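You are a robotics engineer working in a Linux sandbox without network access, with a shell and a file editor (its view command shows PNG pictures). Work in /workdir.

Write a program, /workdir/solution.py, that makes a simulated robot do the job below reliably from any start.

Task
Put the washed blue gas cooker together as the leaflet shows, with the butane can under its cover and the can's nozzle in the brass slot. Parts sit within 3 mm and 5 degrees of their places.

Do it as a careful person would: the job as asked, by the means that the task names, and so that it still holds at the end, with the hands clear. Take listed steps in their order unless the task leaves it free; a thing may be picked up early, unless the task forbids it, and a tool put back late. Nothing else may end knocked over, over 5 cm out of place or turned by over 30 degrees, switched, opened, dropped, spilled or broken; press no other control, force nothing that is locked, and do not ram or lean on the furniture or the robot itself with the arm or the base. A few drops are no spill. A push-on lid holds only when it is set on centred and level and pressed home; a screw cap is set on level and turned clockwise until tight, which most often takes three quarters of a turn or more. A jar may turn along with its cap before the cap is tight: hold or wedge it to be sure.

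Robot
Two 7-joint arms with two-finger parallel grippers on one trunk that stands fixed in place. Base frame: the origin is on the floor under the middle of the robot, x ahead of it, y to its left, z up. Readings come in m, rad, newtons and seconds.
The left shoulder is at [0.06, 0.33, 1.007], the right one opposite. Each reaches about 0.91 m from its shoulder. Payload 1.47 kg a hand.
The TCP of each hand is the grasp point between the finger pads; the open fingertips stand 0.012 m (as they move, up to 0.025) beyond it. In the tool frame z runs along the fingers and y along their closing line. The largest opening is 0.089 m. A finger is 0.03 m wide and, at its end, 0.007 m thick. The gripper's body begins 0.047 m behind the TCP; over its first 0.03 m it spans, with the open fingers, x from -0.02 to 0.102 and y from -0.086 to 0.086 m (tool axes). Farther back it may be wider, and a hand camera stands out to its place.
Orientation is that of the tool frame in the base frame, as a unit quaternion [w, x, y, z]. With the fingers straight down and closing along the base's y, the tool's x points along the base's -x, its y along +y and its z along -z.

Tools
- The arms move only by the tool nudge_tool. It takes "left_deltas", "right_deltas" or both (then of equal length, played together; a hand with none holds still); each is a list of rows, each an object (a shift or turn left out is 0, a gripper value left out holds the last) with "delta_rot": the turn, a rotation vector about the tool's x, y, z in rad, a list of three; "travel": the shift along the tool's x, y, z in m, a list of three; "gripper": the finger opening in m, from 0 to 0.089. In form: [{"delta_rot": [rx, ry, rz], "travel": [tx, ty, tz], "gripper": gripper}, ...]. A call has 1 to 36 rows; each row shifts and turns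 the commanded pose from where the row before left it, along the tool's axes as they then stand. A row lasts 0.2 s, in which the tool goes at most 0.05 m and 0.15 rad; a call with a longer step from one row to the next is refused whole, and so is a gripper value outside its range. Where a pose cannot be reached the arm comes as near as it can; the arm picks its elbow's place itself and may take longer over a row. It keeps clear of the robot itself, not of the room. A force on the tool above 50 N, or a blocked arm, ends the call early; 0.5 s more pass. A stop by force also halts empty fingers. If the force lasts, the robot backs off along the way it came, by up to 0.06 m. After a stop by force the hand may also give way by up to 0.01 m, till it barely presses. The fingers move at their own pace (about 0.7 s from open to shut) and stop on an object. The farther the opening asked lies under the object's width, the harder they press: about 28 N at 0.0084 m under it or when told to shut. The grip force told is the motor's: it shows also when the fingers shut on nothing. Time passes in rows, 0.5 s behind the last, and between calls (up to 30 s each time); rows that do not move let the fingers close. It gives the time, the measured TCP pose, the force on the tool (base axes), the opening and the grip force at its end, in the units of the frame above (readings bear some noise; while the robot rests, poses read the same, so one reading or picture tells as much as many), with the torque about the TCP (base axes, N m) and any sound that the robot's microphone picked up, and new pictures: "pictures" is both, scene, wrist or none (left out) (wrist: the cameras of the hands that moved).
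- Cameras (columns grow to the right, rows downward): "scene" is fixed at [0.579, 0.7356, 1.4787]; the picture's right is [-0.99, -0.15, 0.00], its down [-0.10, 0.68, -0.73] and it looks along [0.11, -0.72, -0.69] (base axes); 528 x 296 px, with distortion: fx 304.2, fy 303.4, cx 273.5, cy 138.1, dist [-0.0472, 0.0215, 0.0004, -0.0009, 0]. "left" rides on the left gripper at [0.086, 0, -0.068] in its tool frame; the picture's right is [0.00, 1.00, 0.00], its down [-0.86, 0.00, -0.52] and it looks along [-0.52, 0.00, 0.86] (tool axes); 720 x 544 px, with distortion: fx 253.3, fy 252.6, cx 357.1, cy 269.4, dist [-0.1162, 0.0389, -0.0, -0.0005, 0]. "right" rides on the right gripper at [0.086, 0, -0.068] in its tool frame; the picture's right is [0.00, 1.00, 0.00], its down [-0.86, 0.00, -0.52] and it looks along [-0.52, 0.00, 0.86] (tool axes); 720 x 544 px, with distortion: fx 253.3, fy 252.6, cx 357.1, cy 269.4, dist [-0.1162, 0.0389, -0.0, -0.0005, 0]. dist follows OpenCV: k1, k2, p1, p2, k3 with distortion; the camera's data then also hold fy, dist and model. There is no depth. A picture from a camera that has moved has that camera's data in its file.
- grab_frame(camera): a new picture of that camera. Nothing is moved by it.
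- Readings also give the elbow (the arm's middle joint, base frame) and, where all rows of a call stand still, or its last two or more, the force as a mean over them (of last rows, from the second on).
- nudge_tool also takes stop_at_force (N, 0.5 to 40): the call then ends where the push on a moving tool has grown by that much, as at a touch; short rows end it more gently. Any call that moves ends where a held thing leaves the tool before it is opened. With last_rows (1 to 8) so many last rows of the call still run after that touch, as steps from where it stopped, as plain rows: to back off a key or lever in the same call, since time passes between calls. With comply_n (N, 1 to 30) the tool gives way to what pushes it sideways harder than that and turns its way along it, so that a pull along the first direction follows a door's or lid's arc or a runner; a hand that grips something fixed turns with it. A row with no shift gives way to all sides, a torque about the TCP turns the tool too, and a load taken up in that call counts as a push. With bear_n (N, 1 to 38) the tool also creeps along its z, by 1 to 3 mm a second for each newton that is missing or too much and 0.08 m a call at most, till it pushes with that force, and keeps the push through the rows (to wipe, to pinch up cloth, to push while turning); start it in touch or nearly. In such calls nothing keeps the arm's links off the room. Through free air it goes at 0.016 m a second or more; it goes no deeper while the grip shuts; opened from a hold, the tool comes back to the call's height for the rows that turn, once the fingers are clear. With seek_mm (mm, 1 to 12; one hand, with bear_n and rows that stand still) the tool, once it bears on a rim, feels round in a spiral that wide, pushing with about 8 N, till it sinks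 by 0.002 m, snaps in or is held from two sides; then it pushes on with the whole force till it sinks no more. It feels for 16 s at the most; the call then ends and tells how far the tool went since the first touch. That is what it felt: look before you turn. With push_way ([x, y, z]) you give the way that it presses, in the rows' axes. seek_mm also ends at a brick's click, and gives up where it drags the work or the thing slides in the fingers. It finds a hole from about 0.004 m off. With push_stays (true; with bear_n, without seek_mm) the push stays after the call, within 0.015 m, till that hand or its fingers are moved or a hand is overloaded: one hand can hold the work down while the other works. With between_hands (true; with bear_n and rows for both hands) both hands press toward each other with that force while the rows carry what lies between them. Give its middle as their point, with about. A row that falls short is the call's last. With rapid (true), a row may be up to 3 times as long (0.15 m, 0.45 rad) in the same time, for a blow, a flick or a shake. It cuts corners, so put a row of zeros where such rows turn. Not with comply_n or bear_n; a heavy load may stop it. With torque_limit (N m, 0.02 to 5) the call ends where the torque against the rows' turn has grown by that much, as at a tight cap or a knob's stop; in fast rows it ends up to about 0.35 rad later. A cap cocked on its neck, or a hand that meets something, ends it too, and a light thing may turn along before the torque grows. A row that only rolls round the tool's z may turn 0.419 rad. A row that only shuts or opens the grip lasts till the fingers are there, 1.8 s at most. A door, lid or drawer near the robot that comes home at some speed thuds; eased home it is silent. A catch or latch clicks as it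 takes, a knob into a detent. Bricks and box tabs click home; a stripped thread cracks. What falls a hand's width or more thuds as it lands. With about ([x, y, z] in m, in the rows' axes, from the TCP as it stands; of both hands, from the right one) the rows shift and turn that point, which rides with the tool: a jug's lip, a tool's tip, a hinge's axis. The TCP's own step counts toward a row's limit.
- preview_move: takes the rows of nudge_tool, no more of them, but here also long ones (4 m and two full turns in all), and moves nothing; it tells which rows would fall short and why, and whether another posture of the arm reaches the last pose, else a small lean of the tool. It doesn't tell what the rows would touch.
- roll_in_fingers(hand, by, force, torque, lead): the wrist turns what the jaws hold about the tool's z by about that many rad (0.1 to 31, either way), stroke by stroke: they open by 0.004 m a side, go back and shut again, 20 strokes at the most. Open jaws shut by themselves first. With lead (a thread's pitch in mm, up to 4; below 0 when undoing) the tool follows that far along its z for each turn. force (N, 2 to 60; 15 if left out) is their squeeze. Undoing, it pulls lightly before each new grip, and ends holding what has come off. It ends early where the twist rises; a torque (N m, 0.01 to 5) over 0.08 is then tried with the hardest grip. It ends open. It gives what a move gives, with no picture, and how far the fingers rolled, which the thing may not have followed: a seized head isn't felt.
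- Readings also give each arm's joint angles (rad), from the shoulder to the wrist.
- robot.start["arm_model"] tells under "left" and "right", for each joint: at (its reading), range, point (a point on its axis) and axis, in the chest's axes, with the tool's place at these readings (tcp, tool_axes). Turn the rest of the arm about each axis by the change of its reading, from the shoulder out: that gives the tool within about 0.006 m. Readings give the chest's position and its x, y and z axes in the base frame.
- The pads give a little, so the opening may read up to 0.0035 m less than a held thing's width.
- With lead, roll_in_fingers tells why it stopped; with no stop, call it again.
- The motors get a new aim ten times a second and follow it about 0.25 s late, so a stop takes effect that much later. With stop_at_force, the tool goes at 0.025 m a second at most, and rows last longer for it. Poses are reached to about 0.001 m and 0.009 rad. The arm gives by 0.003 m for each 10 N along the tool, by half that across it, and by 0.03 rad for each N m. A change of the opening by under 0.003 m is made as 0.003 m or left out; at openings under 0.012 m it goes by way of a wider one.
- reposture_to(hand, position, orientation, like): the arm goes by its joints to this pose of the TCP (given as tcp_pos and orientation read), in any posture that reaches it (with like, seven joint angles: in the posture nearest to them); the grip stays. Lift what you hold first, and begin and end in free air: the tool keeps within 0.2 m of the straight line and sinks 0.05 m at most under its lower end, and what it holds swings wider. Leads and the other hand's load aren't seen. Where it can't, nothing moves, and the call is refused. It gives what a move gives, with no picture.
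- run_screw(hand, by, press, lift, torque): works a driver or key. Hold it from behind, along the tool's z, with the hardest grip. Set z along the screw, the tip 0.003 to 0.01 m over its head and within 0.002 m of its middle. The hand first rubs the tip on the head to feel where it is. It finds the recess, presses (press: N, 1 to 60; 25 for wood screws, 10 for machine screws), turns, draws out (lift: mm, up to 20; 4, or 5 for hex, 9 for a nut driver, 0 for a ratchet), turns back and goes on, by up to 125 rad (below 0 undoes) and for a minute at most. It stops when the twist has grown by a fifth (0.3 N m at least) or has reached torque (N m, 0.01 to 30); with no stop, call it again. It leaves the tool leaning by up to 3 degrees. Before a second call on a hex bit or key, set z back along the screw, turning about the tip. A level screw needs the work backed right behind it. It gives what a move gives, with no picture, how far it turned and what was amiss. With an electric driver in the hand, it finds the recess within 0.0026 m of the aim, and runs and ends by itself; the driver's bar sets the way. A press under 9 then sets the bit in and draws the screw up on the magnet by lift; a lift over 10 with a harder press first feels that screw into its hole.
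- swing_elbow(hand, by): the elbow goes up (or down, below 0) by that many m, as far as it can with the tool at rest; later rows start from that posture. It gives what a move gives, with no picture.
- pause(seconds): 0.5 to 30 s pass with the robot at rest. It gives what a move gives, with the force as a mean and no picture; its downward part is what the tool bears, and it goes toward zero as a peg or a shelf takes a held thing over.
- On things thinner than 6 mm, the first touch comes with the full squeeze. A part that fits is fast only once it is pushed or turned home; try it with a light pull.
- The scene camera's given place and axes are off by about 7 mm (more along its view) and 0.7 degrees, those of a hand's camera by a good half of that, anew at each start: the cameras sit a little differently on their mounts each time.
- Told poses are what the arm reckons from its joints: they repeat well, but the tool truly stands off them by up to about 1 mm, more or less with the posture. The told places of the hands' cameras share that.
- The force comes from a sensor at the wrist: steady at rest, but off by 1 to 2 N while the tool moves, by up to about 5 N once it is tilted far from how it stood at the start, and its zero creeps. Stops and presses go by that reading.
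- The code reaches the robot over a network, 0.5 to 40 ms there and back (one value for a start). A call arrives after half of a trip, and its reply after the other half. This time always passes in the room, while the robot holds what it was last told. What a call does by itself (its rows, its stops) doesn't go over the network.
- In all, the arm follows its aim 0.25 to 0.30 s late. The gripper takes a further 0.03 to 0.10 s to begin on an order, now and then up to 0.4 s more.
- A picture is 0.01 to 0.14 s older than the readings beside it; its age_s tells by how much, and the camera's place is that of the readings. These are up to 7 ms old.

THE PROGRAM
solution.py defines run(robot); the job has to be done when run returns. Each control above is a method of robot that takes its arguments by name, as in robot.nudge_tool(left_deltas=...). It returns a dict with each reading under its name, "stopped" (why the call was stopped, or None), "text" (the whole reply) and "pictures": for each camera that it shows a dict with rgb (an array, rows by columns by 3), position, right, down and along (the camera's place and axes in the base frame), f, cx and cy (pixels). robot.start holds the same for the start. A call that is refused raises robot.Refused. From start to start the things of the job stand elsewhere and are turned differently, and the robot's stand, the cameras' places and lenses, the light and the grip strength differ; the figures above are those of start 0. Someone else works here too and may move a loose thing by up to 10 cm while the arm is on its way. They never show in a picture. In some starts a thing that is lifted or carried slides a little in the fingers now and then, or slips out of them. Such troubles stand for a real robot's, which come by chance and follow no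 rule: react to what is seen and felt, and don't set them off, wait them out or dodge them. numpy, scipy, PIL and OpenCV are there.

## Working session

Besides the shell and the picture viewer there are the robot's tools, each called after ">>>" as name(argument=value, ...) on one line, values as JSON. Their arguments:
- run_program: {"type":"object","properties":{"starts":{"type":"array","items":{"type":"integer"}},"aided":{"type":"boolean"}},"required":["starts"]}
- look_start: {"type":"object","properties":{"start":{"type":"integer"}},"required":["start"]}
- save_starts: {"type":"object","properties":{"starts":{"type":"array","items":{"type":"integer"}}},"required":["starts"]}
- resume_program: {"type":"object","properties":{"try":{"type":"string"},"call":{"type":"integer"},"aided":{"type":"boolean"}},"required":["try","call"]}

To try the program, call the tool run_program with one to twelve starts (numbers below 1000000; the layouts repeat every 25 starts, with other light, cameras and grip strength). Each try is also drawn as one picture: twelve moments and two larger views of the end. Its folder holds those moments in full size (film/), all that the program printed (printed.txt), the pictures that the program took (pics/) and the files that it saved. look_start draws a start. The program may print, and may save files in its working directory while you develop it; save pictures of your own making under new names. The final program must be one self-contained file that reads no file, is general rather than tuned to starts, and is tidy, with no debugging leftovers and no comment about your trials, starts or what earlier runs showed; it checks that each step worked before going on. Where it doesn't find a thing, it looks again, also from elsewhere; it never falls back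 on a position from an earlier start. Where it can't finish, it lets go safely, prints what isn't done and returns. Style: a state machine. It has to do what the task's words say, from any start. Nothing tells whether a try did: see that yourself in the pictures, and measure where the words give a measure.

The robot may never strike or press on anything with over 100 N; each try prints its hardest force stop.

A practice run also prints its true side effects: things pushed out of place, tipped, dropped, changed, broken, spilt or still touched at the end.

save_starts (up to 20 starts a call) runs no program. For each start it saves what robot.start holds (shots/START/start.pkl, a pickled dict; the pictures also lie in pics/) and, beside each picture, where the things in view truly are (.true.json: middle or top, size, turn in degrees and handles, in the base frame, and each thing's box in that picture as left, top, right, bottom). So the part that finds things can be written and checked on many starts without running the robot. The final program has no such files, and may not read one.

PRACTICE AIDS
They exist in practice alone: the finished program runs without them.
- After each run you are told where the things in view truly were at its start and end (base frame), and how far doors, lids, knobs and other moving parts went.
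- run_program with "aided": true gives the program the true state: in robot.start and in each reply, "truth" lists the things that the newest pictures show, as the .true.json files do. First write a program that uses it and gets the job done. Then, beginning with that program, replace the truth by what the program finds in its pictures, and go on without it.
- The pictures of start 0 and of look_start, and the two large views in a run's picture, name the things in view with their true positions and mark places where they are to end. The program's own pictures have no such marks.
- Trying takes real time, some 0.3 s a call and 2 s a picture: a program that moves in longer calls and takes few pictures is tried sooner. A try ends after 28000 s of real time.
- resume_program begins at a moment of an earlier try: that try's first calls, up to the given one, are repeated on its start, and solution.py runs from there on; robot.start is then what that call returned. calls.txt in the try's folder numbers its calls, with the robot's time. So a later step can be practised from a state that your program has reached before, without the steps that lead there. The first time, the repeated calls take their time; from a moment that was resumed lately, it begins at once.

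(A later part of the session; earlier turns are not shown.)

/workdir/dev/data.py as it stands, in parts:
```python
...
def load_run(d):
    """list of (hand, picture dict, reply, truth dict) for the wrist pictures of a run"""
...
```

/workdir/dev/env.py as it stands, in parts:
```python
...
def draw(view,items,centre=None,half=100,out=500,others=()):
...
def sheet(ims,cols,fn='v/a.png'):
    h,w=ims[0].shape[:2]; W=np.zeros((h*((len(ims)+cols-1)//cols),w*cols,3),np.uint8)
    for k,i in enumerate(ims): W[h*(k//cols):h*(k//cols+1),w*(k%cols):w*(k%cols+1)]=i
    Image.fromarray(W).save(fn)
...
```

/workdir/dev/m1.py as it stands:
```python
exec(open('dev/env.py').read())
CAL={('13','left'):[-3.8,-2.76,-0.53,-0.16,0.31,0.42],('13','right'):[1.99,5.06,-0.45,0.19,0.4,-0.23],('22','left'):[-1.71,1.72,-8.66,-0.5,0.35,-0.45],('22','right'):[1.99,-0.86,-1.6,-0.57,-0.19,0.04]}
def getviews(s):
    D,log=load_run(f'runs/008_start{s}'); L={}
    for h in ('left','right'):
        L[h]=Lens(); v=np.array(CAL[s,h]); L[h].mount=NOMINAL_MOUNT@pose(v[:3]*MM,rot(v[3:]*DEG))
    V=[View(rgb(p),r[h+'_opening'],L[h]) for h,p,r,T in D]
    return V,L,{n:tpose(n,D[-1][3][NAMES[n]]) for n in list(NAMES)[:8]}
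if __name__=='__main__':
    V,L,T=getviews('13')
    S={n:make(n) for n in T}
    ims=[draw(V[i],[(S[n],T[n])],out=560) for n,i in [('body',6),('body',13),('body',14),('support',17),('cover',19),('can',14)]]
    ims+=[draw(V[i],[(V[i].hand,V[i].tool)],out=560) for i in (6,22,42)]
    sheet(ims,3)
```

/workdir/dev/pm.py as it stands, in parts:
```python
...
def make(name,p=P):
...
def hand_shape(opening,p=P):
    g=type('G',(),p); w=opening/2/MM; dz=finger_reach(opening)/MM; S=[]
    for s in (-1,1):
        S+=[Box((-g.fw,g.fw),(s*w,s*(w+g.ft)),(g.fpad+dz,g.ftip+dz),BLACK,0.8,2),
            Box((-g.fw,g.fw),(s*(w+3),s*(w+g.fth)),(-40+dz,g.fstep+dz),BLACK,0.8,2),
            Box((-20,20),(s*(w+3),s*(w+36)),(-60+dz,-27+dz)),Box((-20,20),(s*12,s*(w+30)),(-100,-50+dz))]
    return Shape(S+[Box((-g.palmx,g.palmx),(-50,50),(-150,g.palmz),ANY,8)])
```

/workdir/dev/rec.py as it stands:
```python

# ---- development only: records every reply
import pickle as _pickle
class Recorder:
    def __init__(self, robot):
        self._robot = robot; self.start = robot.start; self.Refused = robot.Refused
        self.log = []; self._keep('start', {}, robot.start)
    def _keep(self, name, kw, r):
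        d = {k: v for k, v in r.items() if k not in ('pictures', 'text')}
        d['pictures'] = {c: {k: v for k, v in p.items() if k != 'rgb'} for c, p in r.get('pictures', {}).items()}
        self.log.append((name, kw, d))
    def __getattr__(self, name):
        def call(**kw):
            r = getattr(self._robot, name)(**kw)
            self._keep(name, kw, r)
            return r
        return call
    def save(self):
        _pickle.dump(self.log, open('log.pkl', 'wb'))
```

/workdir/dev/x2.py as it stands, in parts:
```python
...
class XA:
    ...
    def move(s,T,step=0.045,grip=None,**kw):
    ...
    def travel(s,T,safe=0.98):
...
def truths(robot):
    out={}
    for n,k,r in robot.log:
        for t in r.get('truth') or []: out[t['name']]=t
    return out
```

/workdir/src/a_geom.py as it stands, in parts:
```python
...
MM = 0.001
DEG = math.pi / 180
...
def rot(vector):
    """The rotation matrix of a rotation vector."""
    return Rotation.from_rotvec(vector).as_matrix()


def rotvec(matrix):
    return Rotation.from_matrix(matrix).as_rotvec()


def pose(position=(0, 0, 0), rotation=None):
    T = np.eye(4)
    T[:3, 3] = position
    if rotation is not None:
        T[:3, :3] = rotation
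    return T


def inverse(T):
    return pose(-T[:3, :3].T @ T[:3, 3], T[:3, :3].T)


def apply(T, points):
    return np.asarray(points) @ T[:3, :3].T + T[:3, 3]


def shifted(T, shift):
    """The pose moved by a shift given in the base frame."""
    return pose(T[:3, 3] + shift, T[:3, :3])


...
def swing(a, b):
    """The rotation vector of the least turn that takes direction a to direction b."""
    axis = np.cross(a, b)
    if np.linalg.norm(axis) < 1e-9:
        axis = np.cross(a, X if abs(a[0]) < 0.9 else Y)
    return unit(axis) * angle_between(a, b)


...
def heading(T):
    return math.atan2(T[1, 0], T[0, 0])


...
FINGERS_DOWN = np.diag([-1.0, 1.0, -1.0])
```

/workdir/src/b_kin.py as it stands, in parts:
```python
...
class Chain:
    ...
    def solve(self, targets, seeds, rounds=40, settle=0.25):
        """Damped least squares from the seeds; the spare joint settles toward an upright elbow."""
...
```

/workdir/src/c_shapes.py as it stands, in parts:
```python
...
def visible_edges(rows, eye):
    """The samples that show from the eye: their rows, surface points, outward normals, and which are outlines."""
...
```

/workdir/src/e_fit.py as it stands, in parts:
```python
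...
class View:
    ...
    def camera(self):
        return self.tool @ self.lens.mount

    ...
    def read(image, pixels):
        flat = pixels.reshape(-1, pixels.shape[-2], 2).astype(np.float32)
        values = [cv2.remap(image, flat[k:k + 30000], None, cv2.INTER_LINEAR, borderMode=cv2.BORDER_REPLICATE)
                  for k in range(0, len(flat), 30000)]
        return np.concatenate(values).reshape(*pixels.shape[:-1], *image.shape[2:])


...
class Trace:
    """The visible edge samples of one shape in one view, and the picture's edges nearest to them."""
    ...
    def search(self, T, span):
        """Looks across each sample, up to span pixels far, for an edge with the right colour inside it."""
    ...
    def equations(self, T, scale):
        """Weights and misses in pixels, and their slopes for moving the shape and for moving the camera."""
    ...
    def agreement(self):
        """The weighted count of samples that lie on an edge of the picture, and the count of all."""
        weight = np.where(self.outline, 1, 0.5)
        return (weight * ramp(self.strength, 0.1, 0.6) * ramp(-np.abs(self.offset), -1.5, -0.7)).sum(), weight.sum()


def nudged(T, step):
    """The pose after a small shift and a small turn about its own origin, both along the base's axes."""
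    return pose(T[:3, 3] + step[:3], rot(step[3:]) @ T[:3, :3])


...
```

View /workdir/v/a.png

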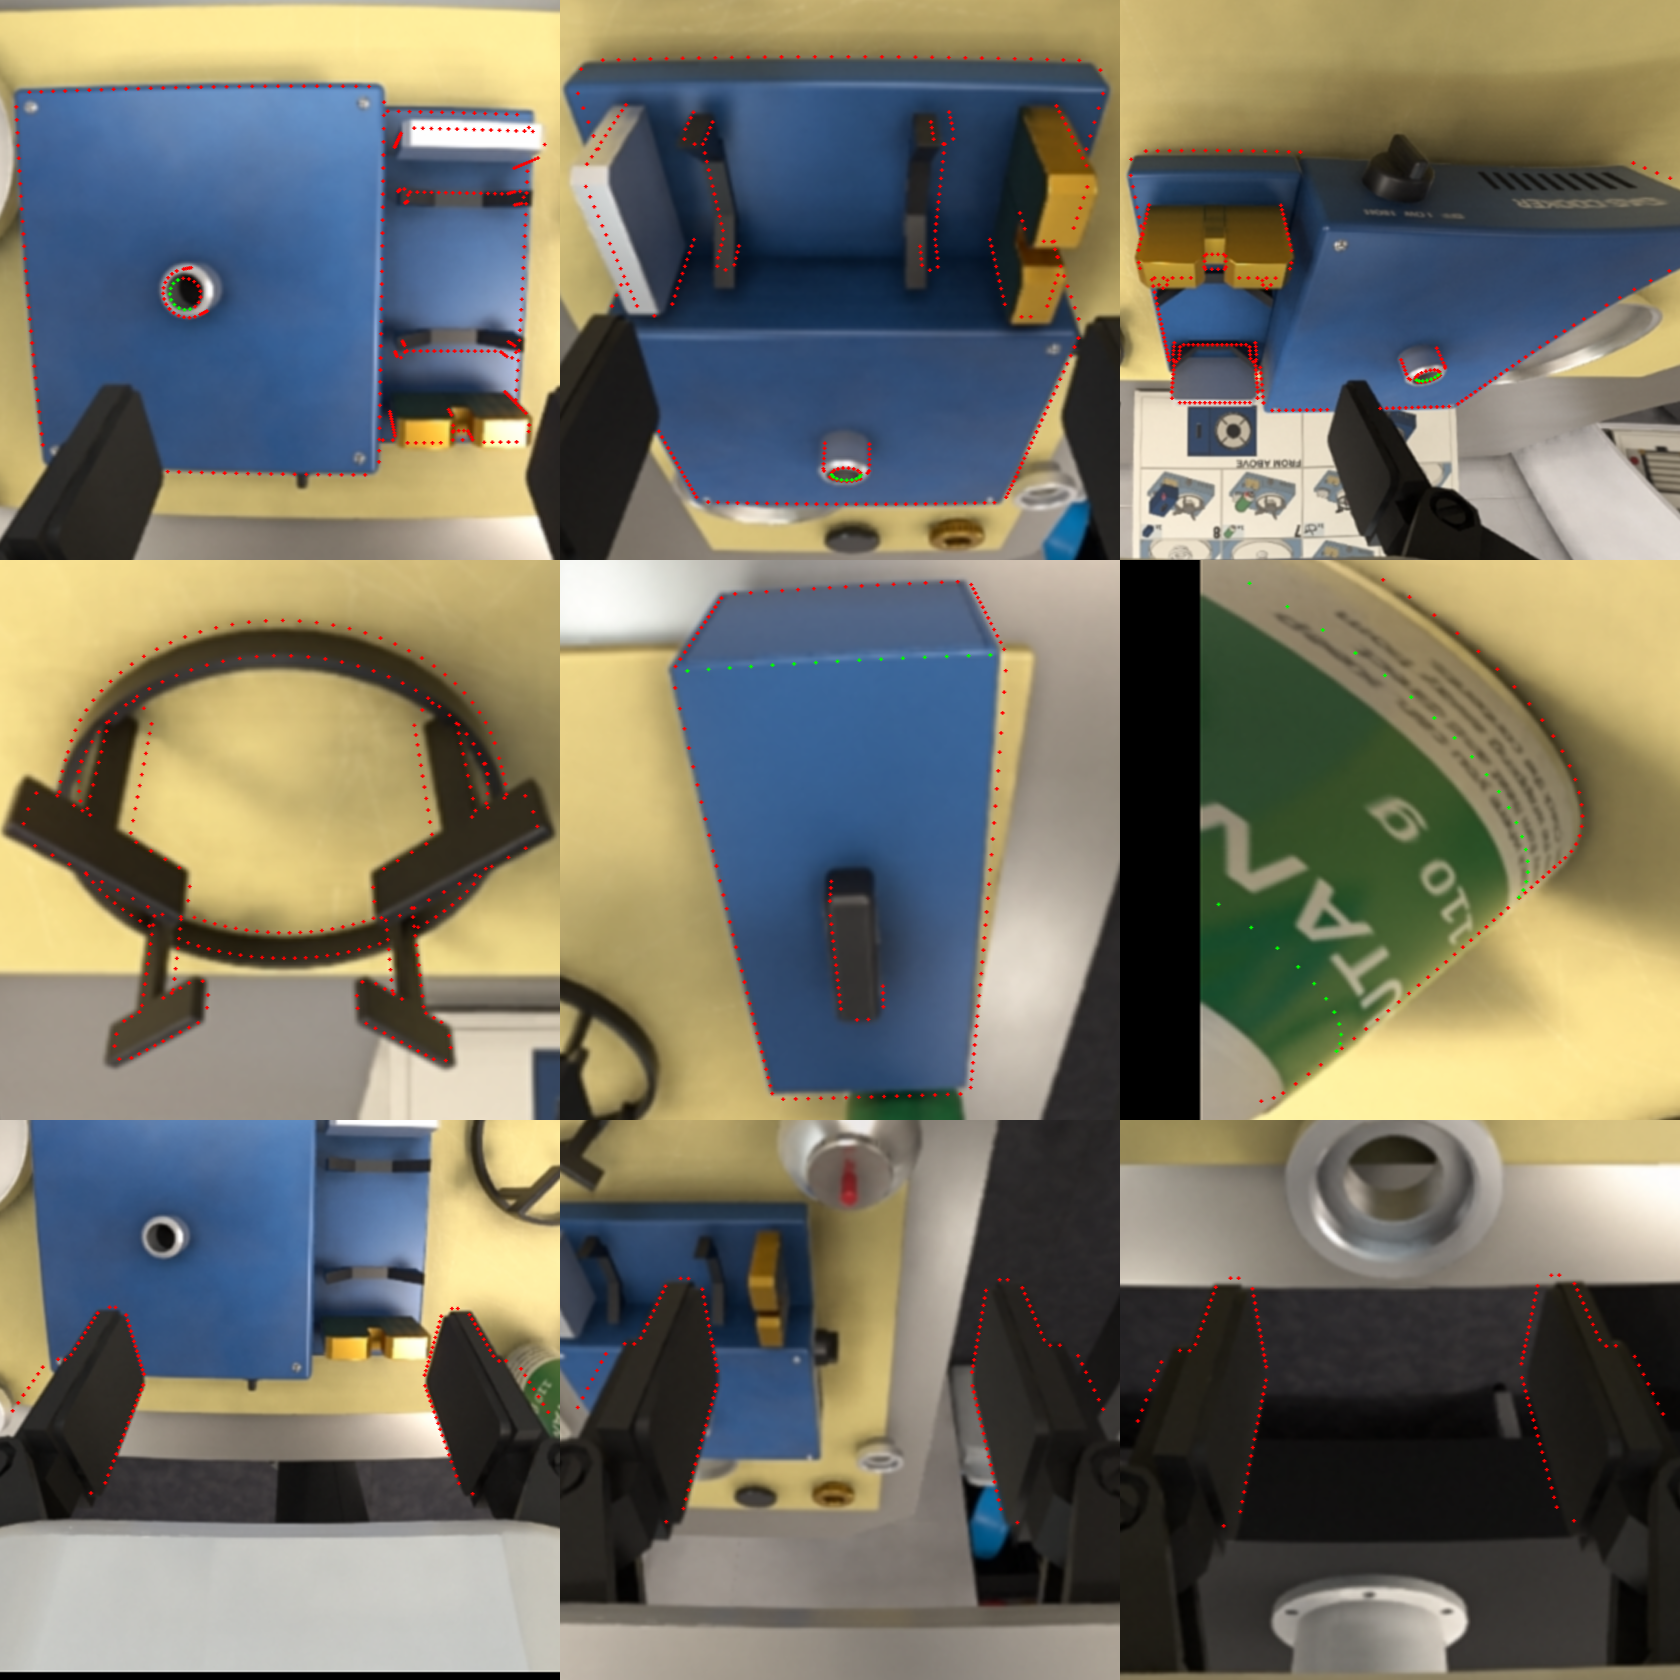

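```bash
cd /workdir; cat > dev/m2.py <<'EOF'
exec(open('dev/m1.py').read().split("if __name__")[0])
from scipy.spatial import cKDTree
import copy
OWN={'body':'bx bh bfoot bay br bw bl px pr pin pch kx kw k0 k1 kh s0 s1 sh sw c0 c1 ch slot slotz','cover':'vw vl vh hw hl hr','support':'sro sri srh spi spo spt bi bo bz bt',
 'pan':'nr nri nhole nfl nrb nrf','cup':'ustem uz uin ufl uhole','ring':'gz gstub ghole','cap':'az ach','can':'cg0 cg1 csh cnr cn0 cn1 cnz cbulge','hand':'fw ft ftip fstep fth'}
OWN={k:v.split() for k,v in OWN.items()}
def joint(sets,P,own,schedule,fixed=()):
    keys=[k for v in own.values() for k in v if k not in fixed]; KI={k:i for i,k in enumerate(keys)}
    idx={};n=len(keys)
    for s,(V,L,T) in sets.items():
        for k in list(L)+list(T): idx[s,k]=n; n+=6
    for span in schedule:
        S={m:make(m,P) for m in own if m!='hand'}
        SP={m:{k:make(m,{**P,k:P[k]+0.05}) for k in own[m] if k in KI} for m in S}
        A=np.zeros((n,n));b=np.zeros(n);stat={}
        for s,(V,L,T) in sets.items():
            for v in V[2:]:
                h=[k for k in L if L[k] is v.lens][0]; v.hand=hand_shape(v.opening,P)
                for m in list(T)+['hand']:
                    if m not in own: continue
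                    sh,Tm=(v.hand,v.tool) if m=='hand' else (S[m],T[m])
                    if np.linalg.norm(apply(Tm,sh.middle)-v.camera[:3,3])>0.33: continue
                    t=Trace(v,sh,Tm,[(S[o],T[o]) for o in T if o!=m and m!='hand' and o in S])
                    if len(t.points)<8: continue
                    t.search(Tm,span); w,miss,Js,Jc=t.equations(Tm,max(0.5*span,0.8))
                    if m=='hand': w=w*0.3
                    J=np.zeros((len(w),n)); J[:,idx[s,h]:idx[s,h]+6]=Jc
                    if m!='hand': J[:,idx[s,m]:idx[s,m]+6]=Js
                    eye=apply(inverse(Tm),v.camera[:3,3])
                    for k in own[m]:
                        if k not in KI: continue
                        sp=hand_shape(v.opening,{**P,k:P[k]+0.05}) if m=='hand' else SP[m][k]
                        rows,pts,out,ol=visible_edges(sp.edges,eye)
                        d,j=cKDTree(np.c_[pts,0.002*out]).query(np.c_[t.points,0.002*t.out])
                        J[:,KI[k]]=np.where(d<0.2*MM,((pts[j]-t.points)@Tm[:3,:3].T*Js[:,:3]).sum(1)/0.05,0)
                    A+=J.T@(J*w[:,None]); b+=J.T@(w*miss)
                    stat.setdefault(m,np.zeros(2)); stat[m]+=t.agreement()
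        D=np.r_[np.ones(len(keys))*3,np.tile([1e5]*3+[1e3]*3,(n-len(keys))//6)]
        for s,(V,L,T) in sets.items():
            for m in T:
                if not(s=='22' and m=='cup'):
                    i=idx[s,m]; o=np.r_[T[m][2,3]-0.752-ZB.get(s,0),swing(Z,T[m][:3,2])[:2]]
                    for j,ww,oo in zip((2,3,4),(1e9,1e8,1e8),o): A[i+j,i+j]+=ww; b[i+j]+=ww*oo
        x=-np.linalg.solve(A+np.diag(D),b)
        for k in keys: P[k]+=float(np.clip(x[KI[k]],-2,2))
        for s,(V,L,T) in sets.items():
            for h in L: d=x[idx[s,h]:idx[s,h]+6]; L[h].mount=L[h].mount@pose(d[:3],rot(d[3:]))
            for m in T: T[m]=nudged(T[m],x[idx[s,m]:idx[s,m]+6])
        print(span,{m:round(a/b,2) for m,(a,b) in stat.items()},flush=True)
    print({k:round(P[k],1) for k in keys})
ZB={}
def getsets():
    sets={}
    for s in ('13','22'):
        V,L,T=getviews(s); D,_=load_run(f'runs/008_start{s}')
        for v,(h,p,r,_) in zip(V,D): v.opening=r[h+'_opening']; v.classes=v.classes
        sets[s]=(V,L,T)
    return sets
def show(sets):
    for s,(V,L,T) in sets.items():
        for h in L: d=inverse(NOMINAL_MOUNT)@L[h].mount; print(s,h,d[:3,3]/MM,rotvec(d[:3,:3])/DEG)
        for m in T: print('   ',m,T[m][:3,3]*1000,round(heading(T[m])/DEG,1),T[m][:3,2])
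def store(sets,P): pickle.dump(({s:({h:L[h].mount for h in L},T) for s,(V,L,T) in sets.items()},P),open('dev/joint.pkl','wb'))
def restore(sets):
    d,P2=pickle.load(open('dev/joint.pkl','rb'))
    for s,(V,L,T) in sets.items():
        for h in L: L[h].mount=d[s][0][h]
        T.update(d[s][1])
    return P2
if __name__=='__main__':
    sets=getsets()
    P.update(kx=90,k0=-76,k1=-60,s0=68,s1=79,c0=-28,c1=45,cg0=36,cg1=98,csh=104,bo=77,spi=54,spo=63,sro=66,sri=62,hl=25,ftip=11,fth=11)
    del sets['22'][2]['cup']
    joint(sets,P,OWN,[8,8,6,5,4,3,3,2,2,2]); show(sets); store(sets,P)
EOF
time python3 dev/m2.py
```

```text
8 {'body': np.float64(0.4), 'hand': np.float64(0.41), 'support': np.float64(0.34), 'can': np.float64(0.52), 'cup': np.float64(0.28), 'cover': np.float64(0.43), 'pan': np.float64(0.36), 'ring': np.float64(0.34), 'cap': np.float64(0.43)}
8 {'body': np.float64(0.51), 'hand': np.float64(0.6), 'support': np.float64(0.55), 'can': np.float64(0.63), 'cup': np.float64(0.4), 'cover': np.float64(0.79), 'pan': np.float64(0.44), 'ring': np.float64(0.54), 'cap': np.float64(0.65)}
6 {'body': np.float64(0.6), 'hand': np.float64(0.76), 'support': np.float64(0.61), 'can': np.float64(0.7), 'cup': np.float64(0.6), 'cover': np.float64(0.82), 'pan': np.float64(0.52), 'ring': np.float64(0.67), 'cap': np.float64(0.77)}
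5 {'body': np.float64(0.69), 'hand': np.float64(0.82), 'support': np.float64(0.63), 'can': np.float64(0.74), 'cup': np.float64(0.66), 'cover': np.float64(0.83), 'pan': np.float64(0.6), 'ring': np.float64(0.71), 'cap': np.float64(0.8)}
4 {'body': np.float64(0.71), 'hand': np.float64(0.84), 'support': np.float64(0.66), 'can': np.float64(0.77), 'cup': np.float64(0.69), 'cover': np.float64(0.84), 'pan': np.float64(0.68), 'ring': np.float64(0.74), 'cap': np.float64(0.81)}
3 {'body': np.float64(0.73), 'hand': np.float64(0.84), 'support': np.float64(0.7), 'can': np.float64(0.79), 'cup': np.float64(0.71), 'cover': np.float64(0.85), 'pan': np.float64(0.75), 'ring': np.float64(0.75), 'cap': np.float64(0.82)}
3 {'body': np.float64(0.73), 'hand': np.float64(0.84), 'support': np.float64(0.7), 'can': np.float64(0.8), 'cup': np.float64(0.73), 'cover': np.float64(0.85), 'pan': np.float64(0.78), 'ring': np.float64(0.75), 'cap': np.float64(0.82)}
2 {'body': np.float64(0.74), 'hand': np.float64(0.84), 'support': np.float64(0.71), 'can': np.float64(0.81), 'cup': np.float64(0.76), 'cover': np.float64(0.86), 'pan': np.float64(0.79), 'ring': np.float64(0.76), 'cap': np.float64(0.82)}
2 {'body': np.float64(0.74), 'hand': np.float64(0.84), 'support': np.float64(0.71), 'can': np.float64(0.81), 'cup': np.float64(0.79), 'cover': np.float64(0.85), 'pan': np.float64(0.79), 'ring': np.float64(0.76), 'cap': np.float64(0.82)}
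2 {'body': np.float64(0.74), 'hand': np.float64(0.84), 'support': np.float64(0.71), 'can': np.float64(0.81), 'cup': np.float64(0.8), 'cover': np.float64(0.85), 'pan': np.float64(0.79), 'ring': np.float64(0.75), 'cap': np.float64(0.82)}
{'bx': 45.8, 'bh': 66.2, 'bfoot': 5.7, 'bay': 26.7, 'br': 3.6, 'bw': 94.6, 'bl': 129.7, 'px': -42.3, 'pr': 12.0, 'pin': 7.8, 'pch': 5.0, 'kx': 87.8, 'kw': 33.9, 'k0': -78.9, 'k1': -62.4, 'kh': 70.5, 's0': 65.3, 's1': 78.5, 'sh': 67.1, 'sw': 34.2, 'c0': -30.3, 'c1': 45.0, 'ch': 49.3, 'slot': 4.7, 'slotz': 53.1, 'vw': 37.8, 'vl': 81.8, 'vh': 68.1, 'hw': 6.7, 'hl': 24.7, 'hr': 2.8, 'sro': 65.0, 'sri': 61.7, 'srh': 12.6, 'spi': 54.5, 'spo': 62.9, 'spt': 2.3, 'bi': 33.4, 'bo': 77.6, 'bz': 42.6, 'bt': 2.2, 'nr': 70.8, 'nri': 70.5, 'nhole': 12.6, 'nfl': 3.0, 'nrb': 69.9, 'nrf': 66.9, 'ustem': 17.7, 'uz': 13.4, 'uin': 19.7, 'ufl': 16.9, 'uhole': 12.2, 'gz': 6.4, 'gstub': 18.6, 'ghole': 14.1, 'az': 7.2, 'ach': 2.4, 'cg0': 36.4, 'cg1': 99.7, 'csh': 104.1, 'cnr': 16.1, 'cn0': 119.5, 'cn1': 124.4, 'cnz': 2.7, 'cbulge': 23.8, 'fw': 14.7, 'ft': 8.2, 'ftip': 10.8, 'fstep': -7.0, 'fth': 9.4}
13 left [-4.85 -2.83  2.47] [-0.16  0.51  0.14]
13 right [ 1.65  4.31 -0.17] [ 0.07  0.47 -0.23]
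    body [562.12  91.24 752.04] -90.1 [-0. -0.  1.]
    pan [635.53 325.99 752.03] -90.1 [ 0. -0.  1.]
    support [ 631.78 -143.68  752.05] -90.1 [-0.  0.  1.]
    cup [406.54 320.28 752.03] -100.1 [ 0. -0.  1.]
    ring [461.7  446.18 751.88] 19.6 [-0.  0.  1.]
    cap [563.86 460.2  752.01] 91.9 [-0. -0.  1.]
    can [ 438.79 -147.47  751.99] 166.0 [-0. -0.  1.]
    cover [ 460.35 -286.5   751.99] 2.9 [-0.  0.  1.]
22 left [-1.72  2.05 -8.29] [-0.41  0.36  0.31]
22 right [ 1.41 -1.41 -1.47] [-0.63 -0.07  0.07]
    body [611.07 -74.36 751.96] -89.9 [0. 0. 1.]
    pan [686.55 160.07 752.04] -89.8 [0. 0. 1.]
    support [ 681.34 -308.72  752.02] -89.9 [-0.  0.  1.]
    ring [542.35 285.89 751.95] 11.7 [-0. -0.  1.]
    cap [680.48 288.2  751.99] 81.0 [-0.  0.  1.]
    can [ 474.36 -260.18  752.05] -73.9 [0. 0. 1.]
    cover [ 494.61 -453.11  752.01] 95.7 [0. 0. 1.]
real	0m45.030s
user	1m17.179s
sys	0m1.505s
```

```bash
cd /workdir; cat > dev/m3.py <<'EOF'
exec(open('dev/m2.py').read().split("if __name__")[0])
sets=getsets(); P.update(restore(sets))
V,L,T=sets['13']; S={n:make(n,P) for n in T}
for v in V: v.hand=hand_shape(v.opening,P)
ims=[draw(V[i],[(S[n],T[n])],out=420,centre=c,half=h) for n,i,c,h in [('body',13,(420,250),70),('body',13,(290,250),70),('body',14,(300,220),75),('body',13,(350,380),25),
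  ('support',17,None,0),('can',21,None,0),('pan',37,None,0),('pan',38,None,0),('cup',39,None,0),('cup',40,None,0),('ring',31,None,0),('cap',35,None,0)]]
V2,L2,T2=sets['22']
ims+=[draw(V2[23],[(S['can'],T2['can'])],out=420),draw(V2[39],[(S['pan'],T2['pan'])],out=420)]
ims+=[draw(V[i],[(V[i].hand,V[i].tool)],out=420,centre=c,half=h) for i,c,h in [(33,(450,350),50),(36,(270,350),50)]]
sheet(ims,4)
EOF
python3 dev/m3.py
```

```text
Traceback (most recent call last):
  File "/workdir/dev/m3.py", line 1, in <module>
    exec(open('dev/m2.py').read().split("if __name__")[0])
    ~~~~^^^^^^^^^^^^^^^^^^^^^^^^^^^^^^^^^^^^^^^^^^^^^^^^^^
  File "<string>", line 1
    exec(open('dev/m1.py').read().split("
                                        ^
SyntaxError: unterminated string literal (detected at line 1)
```

View /workdir/v/a.png

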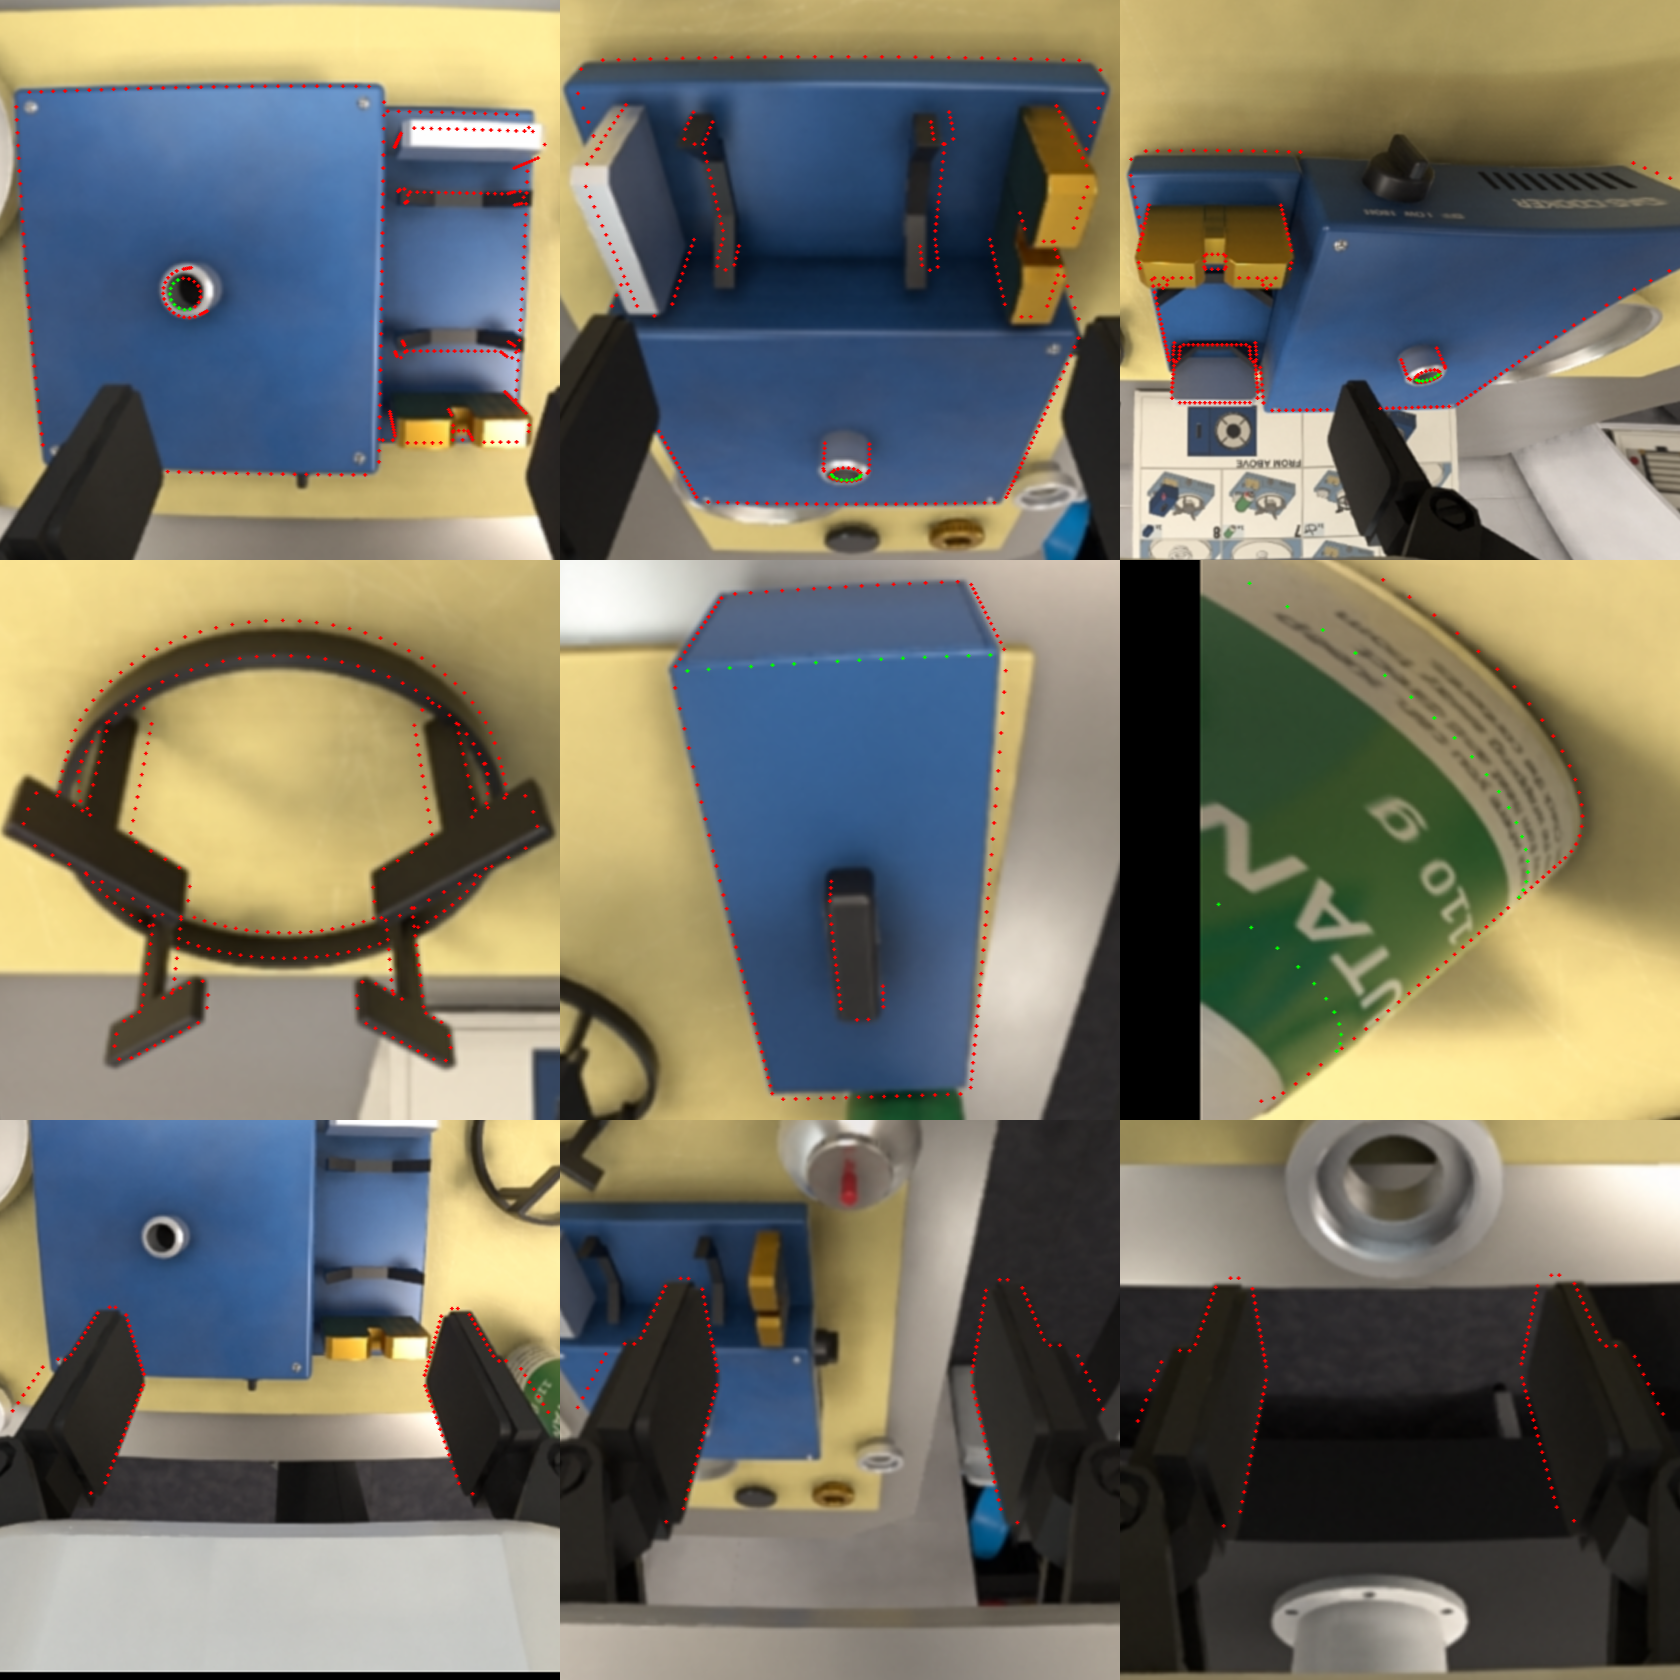

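```bash
cd /workdir; sed -i '1s/.*/exec(open("dev\/m2.py").read().split("\\nif __name__")[0])/' dev/m3.py; python3 dev/m3.py && echo ok
```

```text
ok
```

View /workdir/v/a.png

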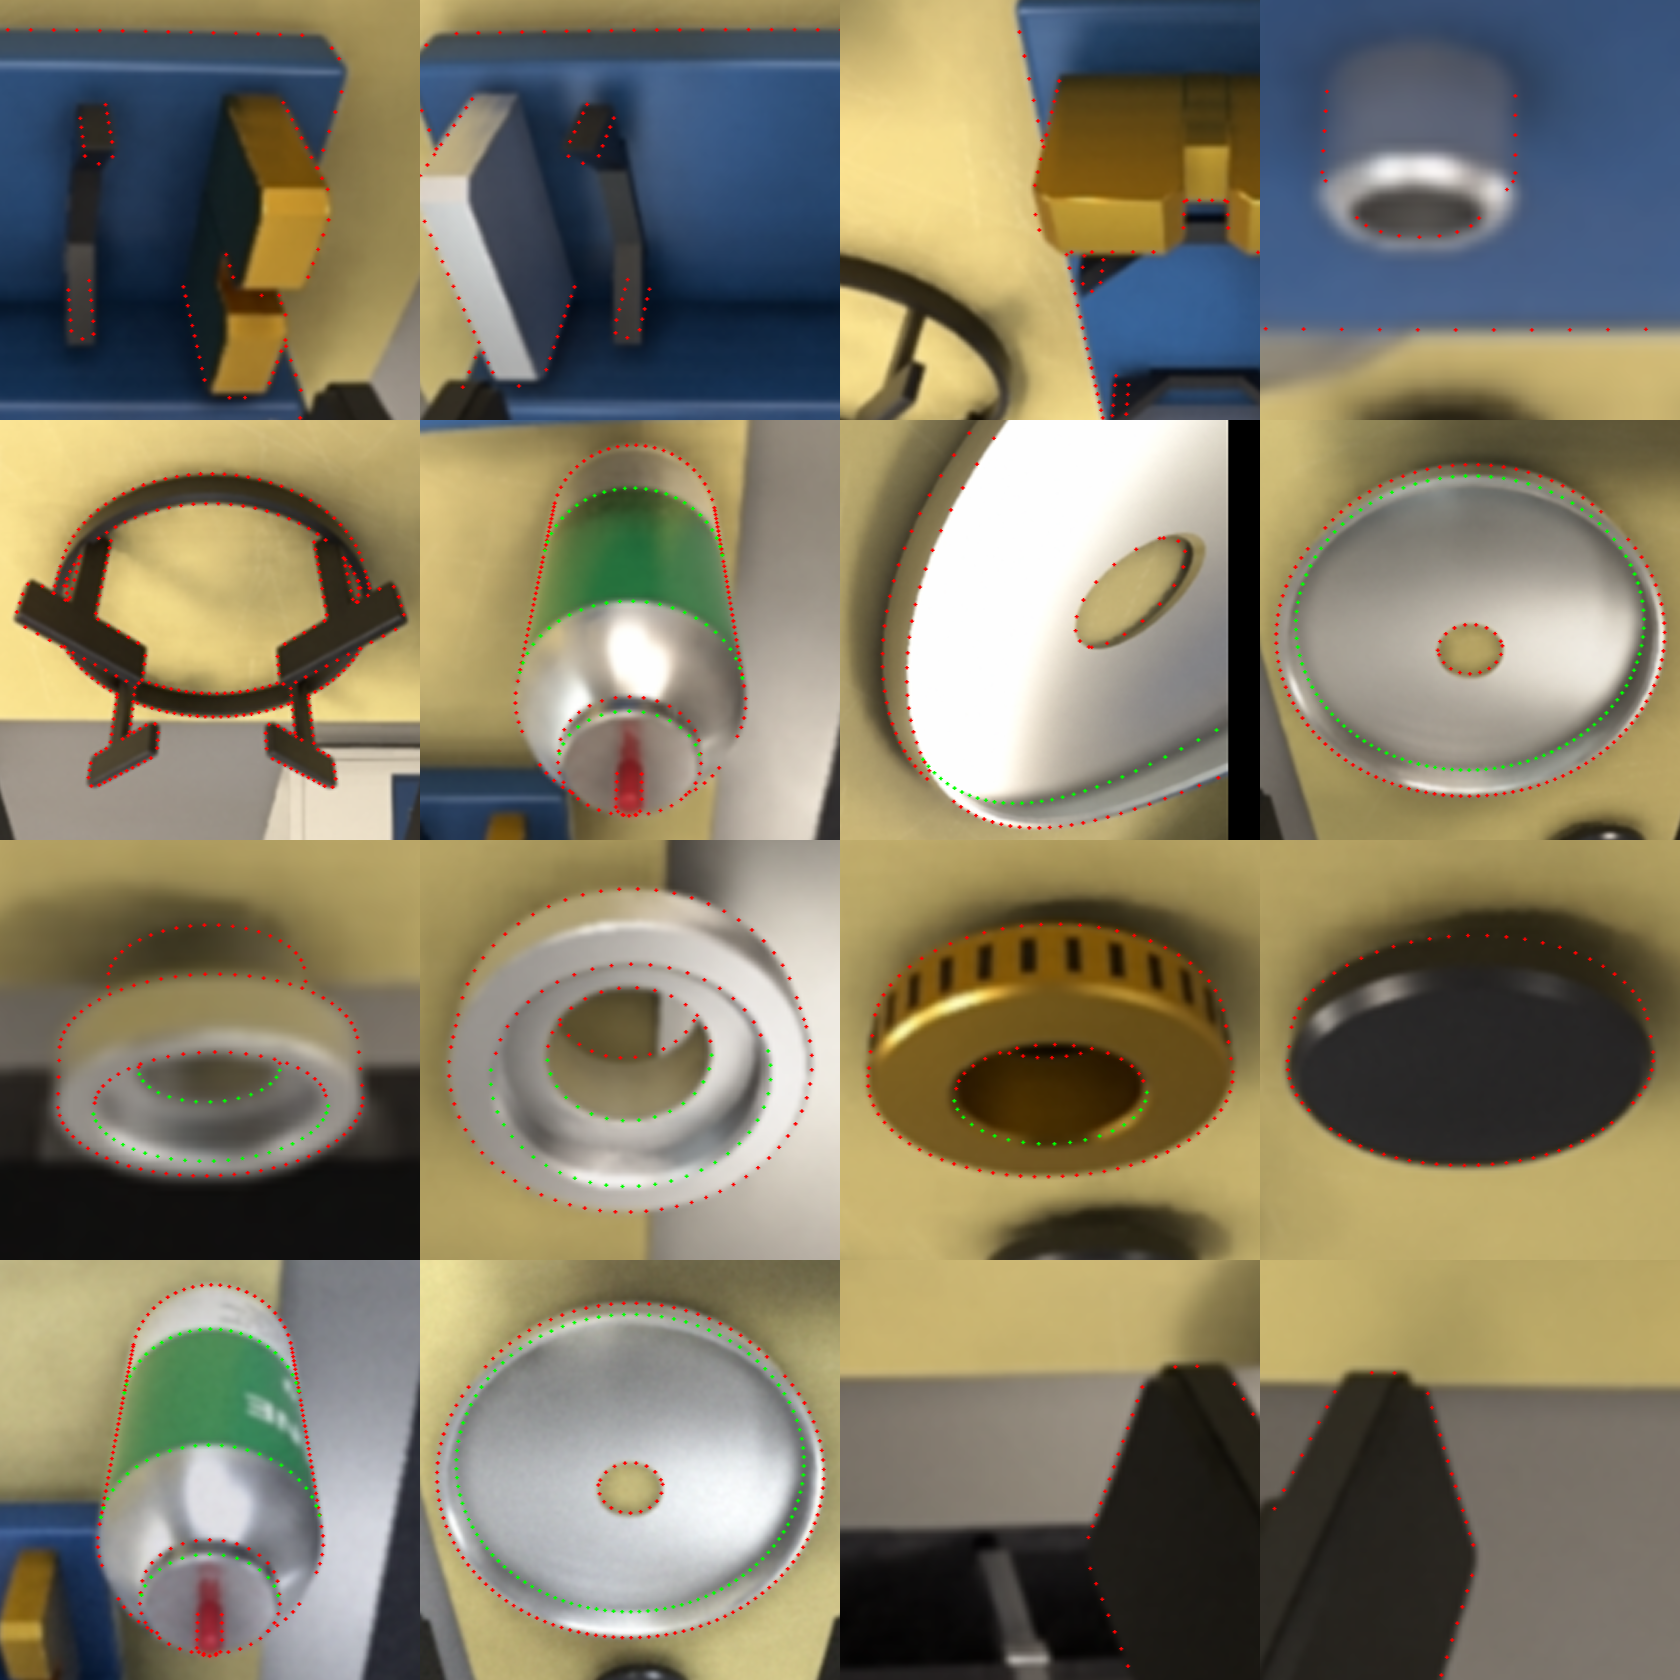

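```bash
cd /workdir; cat > dev/e3.py <<'EOF'
def run(robot):
    robot=Recorder(robot)
    try: run2(robot)
    finally: robot.save()
def run2(robot):
    L,R=XA(robot,'left'),XA(robot,'right')
    c=lambda n: np.array(truths(robot)[n]['centre'])
    R.travel(pose([0.45,-0.22,1.05],rot(Z*1.57)@rot(Y*-0.7)@FINGERS_DOWN))
    for yaw,w in ((0.3,0.089),(1.57,0.089),(1.57,0.056),(1.57,0.005),(3.14,0.056)):
        L.travel(pose([0.45,-0.06,0.98],rot(Z*yaw)@FINGERS_DOWN)); L.move(L.aim,grip=w)
        R.move(R.aim,pictures='wrist')
    R.travel(pose([0.35,-0.5,1.05],rot(Z*-0.7)@FINGERS_DOWN))
    for k in range(2):
        t=truths(robot)['blue cooker body']; B=pose([*t['centre'][:2],0.752],rot(Z*t['yaw']*DEG))@pose([0,0.009,0])
        post=apply(B,[-0.042,0,0.083])
        T=pose(post+Z*0.05,rot(Z*1.57)@FINGERS_DOWN)
        L.travel(T); L.move(T,pictures='both')
    L.move(shifted(T,-Z*0.04),step=0.005,stop_at_force=8)
    r=L.move(L.aim,grip=0.0); print(r['text'])
    for k in range(4):
        r=L.move(shifted(L.aim,[-0.022,0,0]),step=0.005,pictures='wrist'); print(r['left_force'],r['left_ft_torque'],truths(robot)['blue cooker body'])
    L.move(L.aim,grip=0.05); L.move(shifted(L.aim,Z*0.12),pictures='both')
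EOF
cat src/a_geom.py src/b_kin.py dev/rec.py dev/x2.py dev/e3.py > solution.py
```

```text
(no output)
```

>>> run_program(starts=[1], aided=true)

```text
start 1: the program ran to its end; ended at 56 s after 39 calls; force stops 0; side effects: none; picture: runs/009_start1/film.png
truly, at the start (base frame, m): blue cooker body middle [0.739, 0.117, 0.793], turned 2.0 degrees; round drip pan middle [0.785, 0.325, 0.76], turned -90.0 degrees; black pan support middle [0.754, -0.119, 0.78], turned -81.0 degrees; silver burner cup middle [0.53, 0.398, 0.761], turned -80.0 degrees; brass flame ring middle [0.71, 0.511, 0.76], turned 140.0 degrees; black burner cap middle [0.594, 0.546, 0.75], turned 154.0 degrees; green butane can middle [0.584, -0.117, 0.82], turned 101.0 degrees; blue can cover middle [0.721, -0.316, 0.794], turned 162.0 degrees
truly, at the end (base frame, m): blue cooker body middle [0.654, 0.118, 0.793], turned 2.0 degrees; round drip pan middle [0.785, 0.325, 0.76], turned -90.0 degrees; black pan support middle [0.754, -0.119, 0.78], turned -81.0 degrees; silver burner cup middle [0.53, 0.398, 0.761], turned -80.0 degrees; brass flame ring middle [0.71, 0.511, 0.76], turned 140.0 degrees; black burner cap middle [0.594, 0.546, 0.75], turned 154.0 degrees; green butane can middle [0.584, -0.117, 0.82], turned 101.0 degrees; blue can cover middle [0.721, -0.316, 0.794], turned 162.0 degrees; yellow prep board middle [0.71, 0.09, 0.746], turned -90.0 degrees; gas cooker leaflet middle [0.994, 0.201, 0.873], turned -92.0 degrees
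t: 46.5
left_tcp_pos: [0.6968, 0.1249, 0.8453]
left_orientation: [-0.001, -0.707, 0.707, -0.001]
left_force: [-1.0, 0.1, 0.9]
left_mean force: [-0.18, -0.15, 0.12]
left_ft_torque: [0.04, 0.02, 0.0]
left_opening: 0.024
left_gripper_force: 21.2
left_joint angles: [0.304, 0.822, 0.012, 1.19, -0.007, 1.129, -1.255]
left_elbow: [0.299, 0.2551, 1.1681]
right_tcp_pos: [0.3501, -0.5001, 1.05]
right_orientation: [0.002, 0.344, 0.939, 0.001]
right_force: [0.2, 0.2, -0.3]
right_mean force: [0.06, 0.27, -0.36]
right_ft_torque: [-0.03, 0.02, 0.0]
right_opening: 0.0888
right_gripper_force: 0.0
right_joint angles: [-0.169, -0.517, -0.284, 2.264, -0.14, 1.374, -2.831]
right_elbow: [-0.0421, -0.328, 1.2871]
left joints allow a turn about the tool's z of: [2.094, -4.712]
chest position: [-0.0, 0.0001, 1.0071]
chest axes: [[1.0, 0.0, 0.0], [0.0, 1.0, 0.0], [0.0, 0.0, 1.0]]
[6.1, 0.2, 0.1] [0.07, -0.26, 0.02] {'name': 'blue cooker body', 'centre': [0.72, 0.119, 0.793], 'size': [0.26, 0.208, 0.083], 'yaw': 2.0, 'tilt': 0, 'foot_top_z': [0.752, 0.835]}
[4.6, 0.9, 0.1] [0.02, -0.2, -0.01] {'name': 'blue cooker body', 'centre': [0.697, 0.118, 0.793], 'size': [0.26, 0.208, 0.083], 'yaw': 2.0, 'tilt': 0, 'foot_top_z': [0.752, 0.835]}
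[6.5, -0.3, 0.3] [0.03, -0.25, 0.03] {'name': 'blue cooker body', 'centre': [0.675, 0.118, 0.793], 'size': [0.26, 0.208, 0.083], 'yaw': 2.0, 'tilt': 0, 'foot_top_z': [0.752, 0.835]}
short None (np.float64(0.0035409674720702153), np.float64(0.009208310131165682))
[6.4, 0.5, -0.2] [0.01, -0.32, -0.01] {'name': 'blue cooker body', 'centre': [0.655, 0.118, 0.793], 'size': [0.26, 0.208, 0.083], 'yaw': 2.0, 'tilt': 0, 'foot_top_z': [0.752, 0.835]}
```

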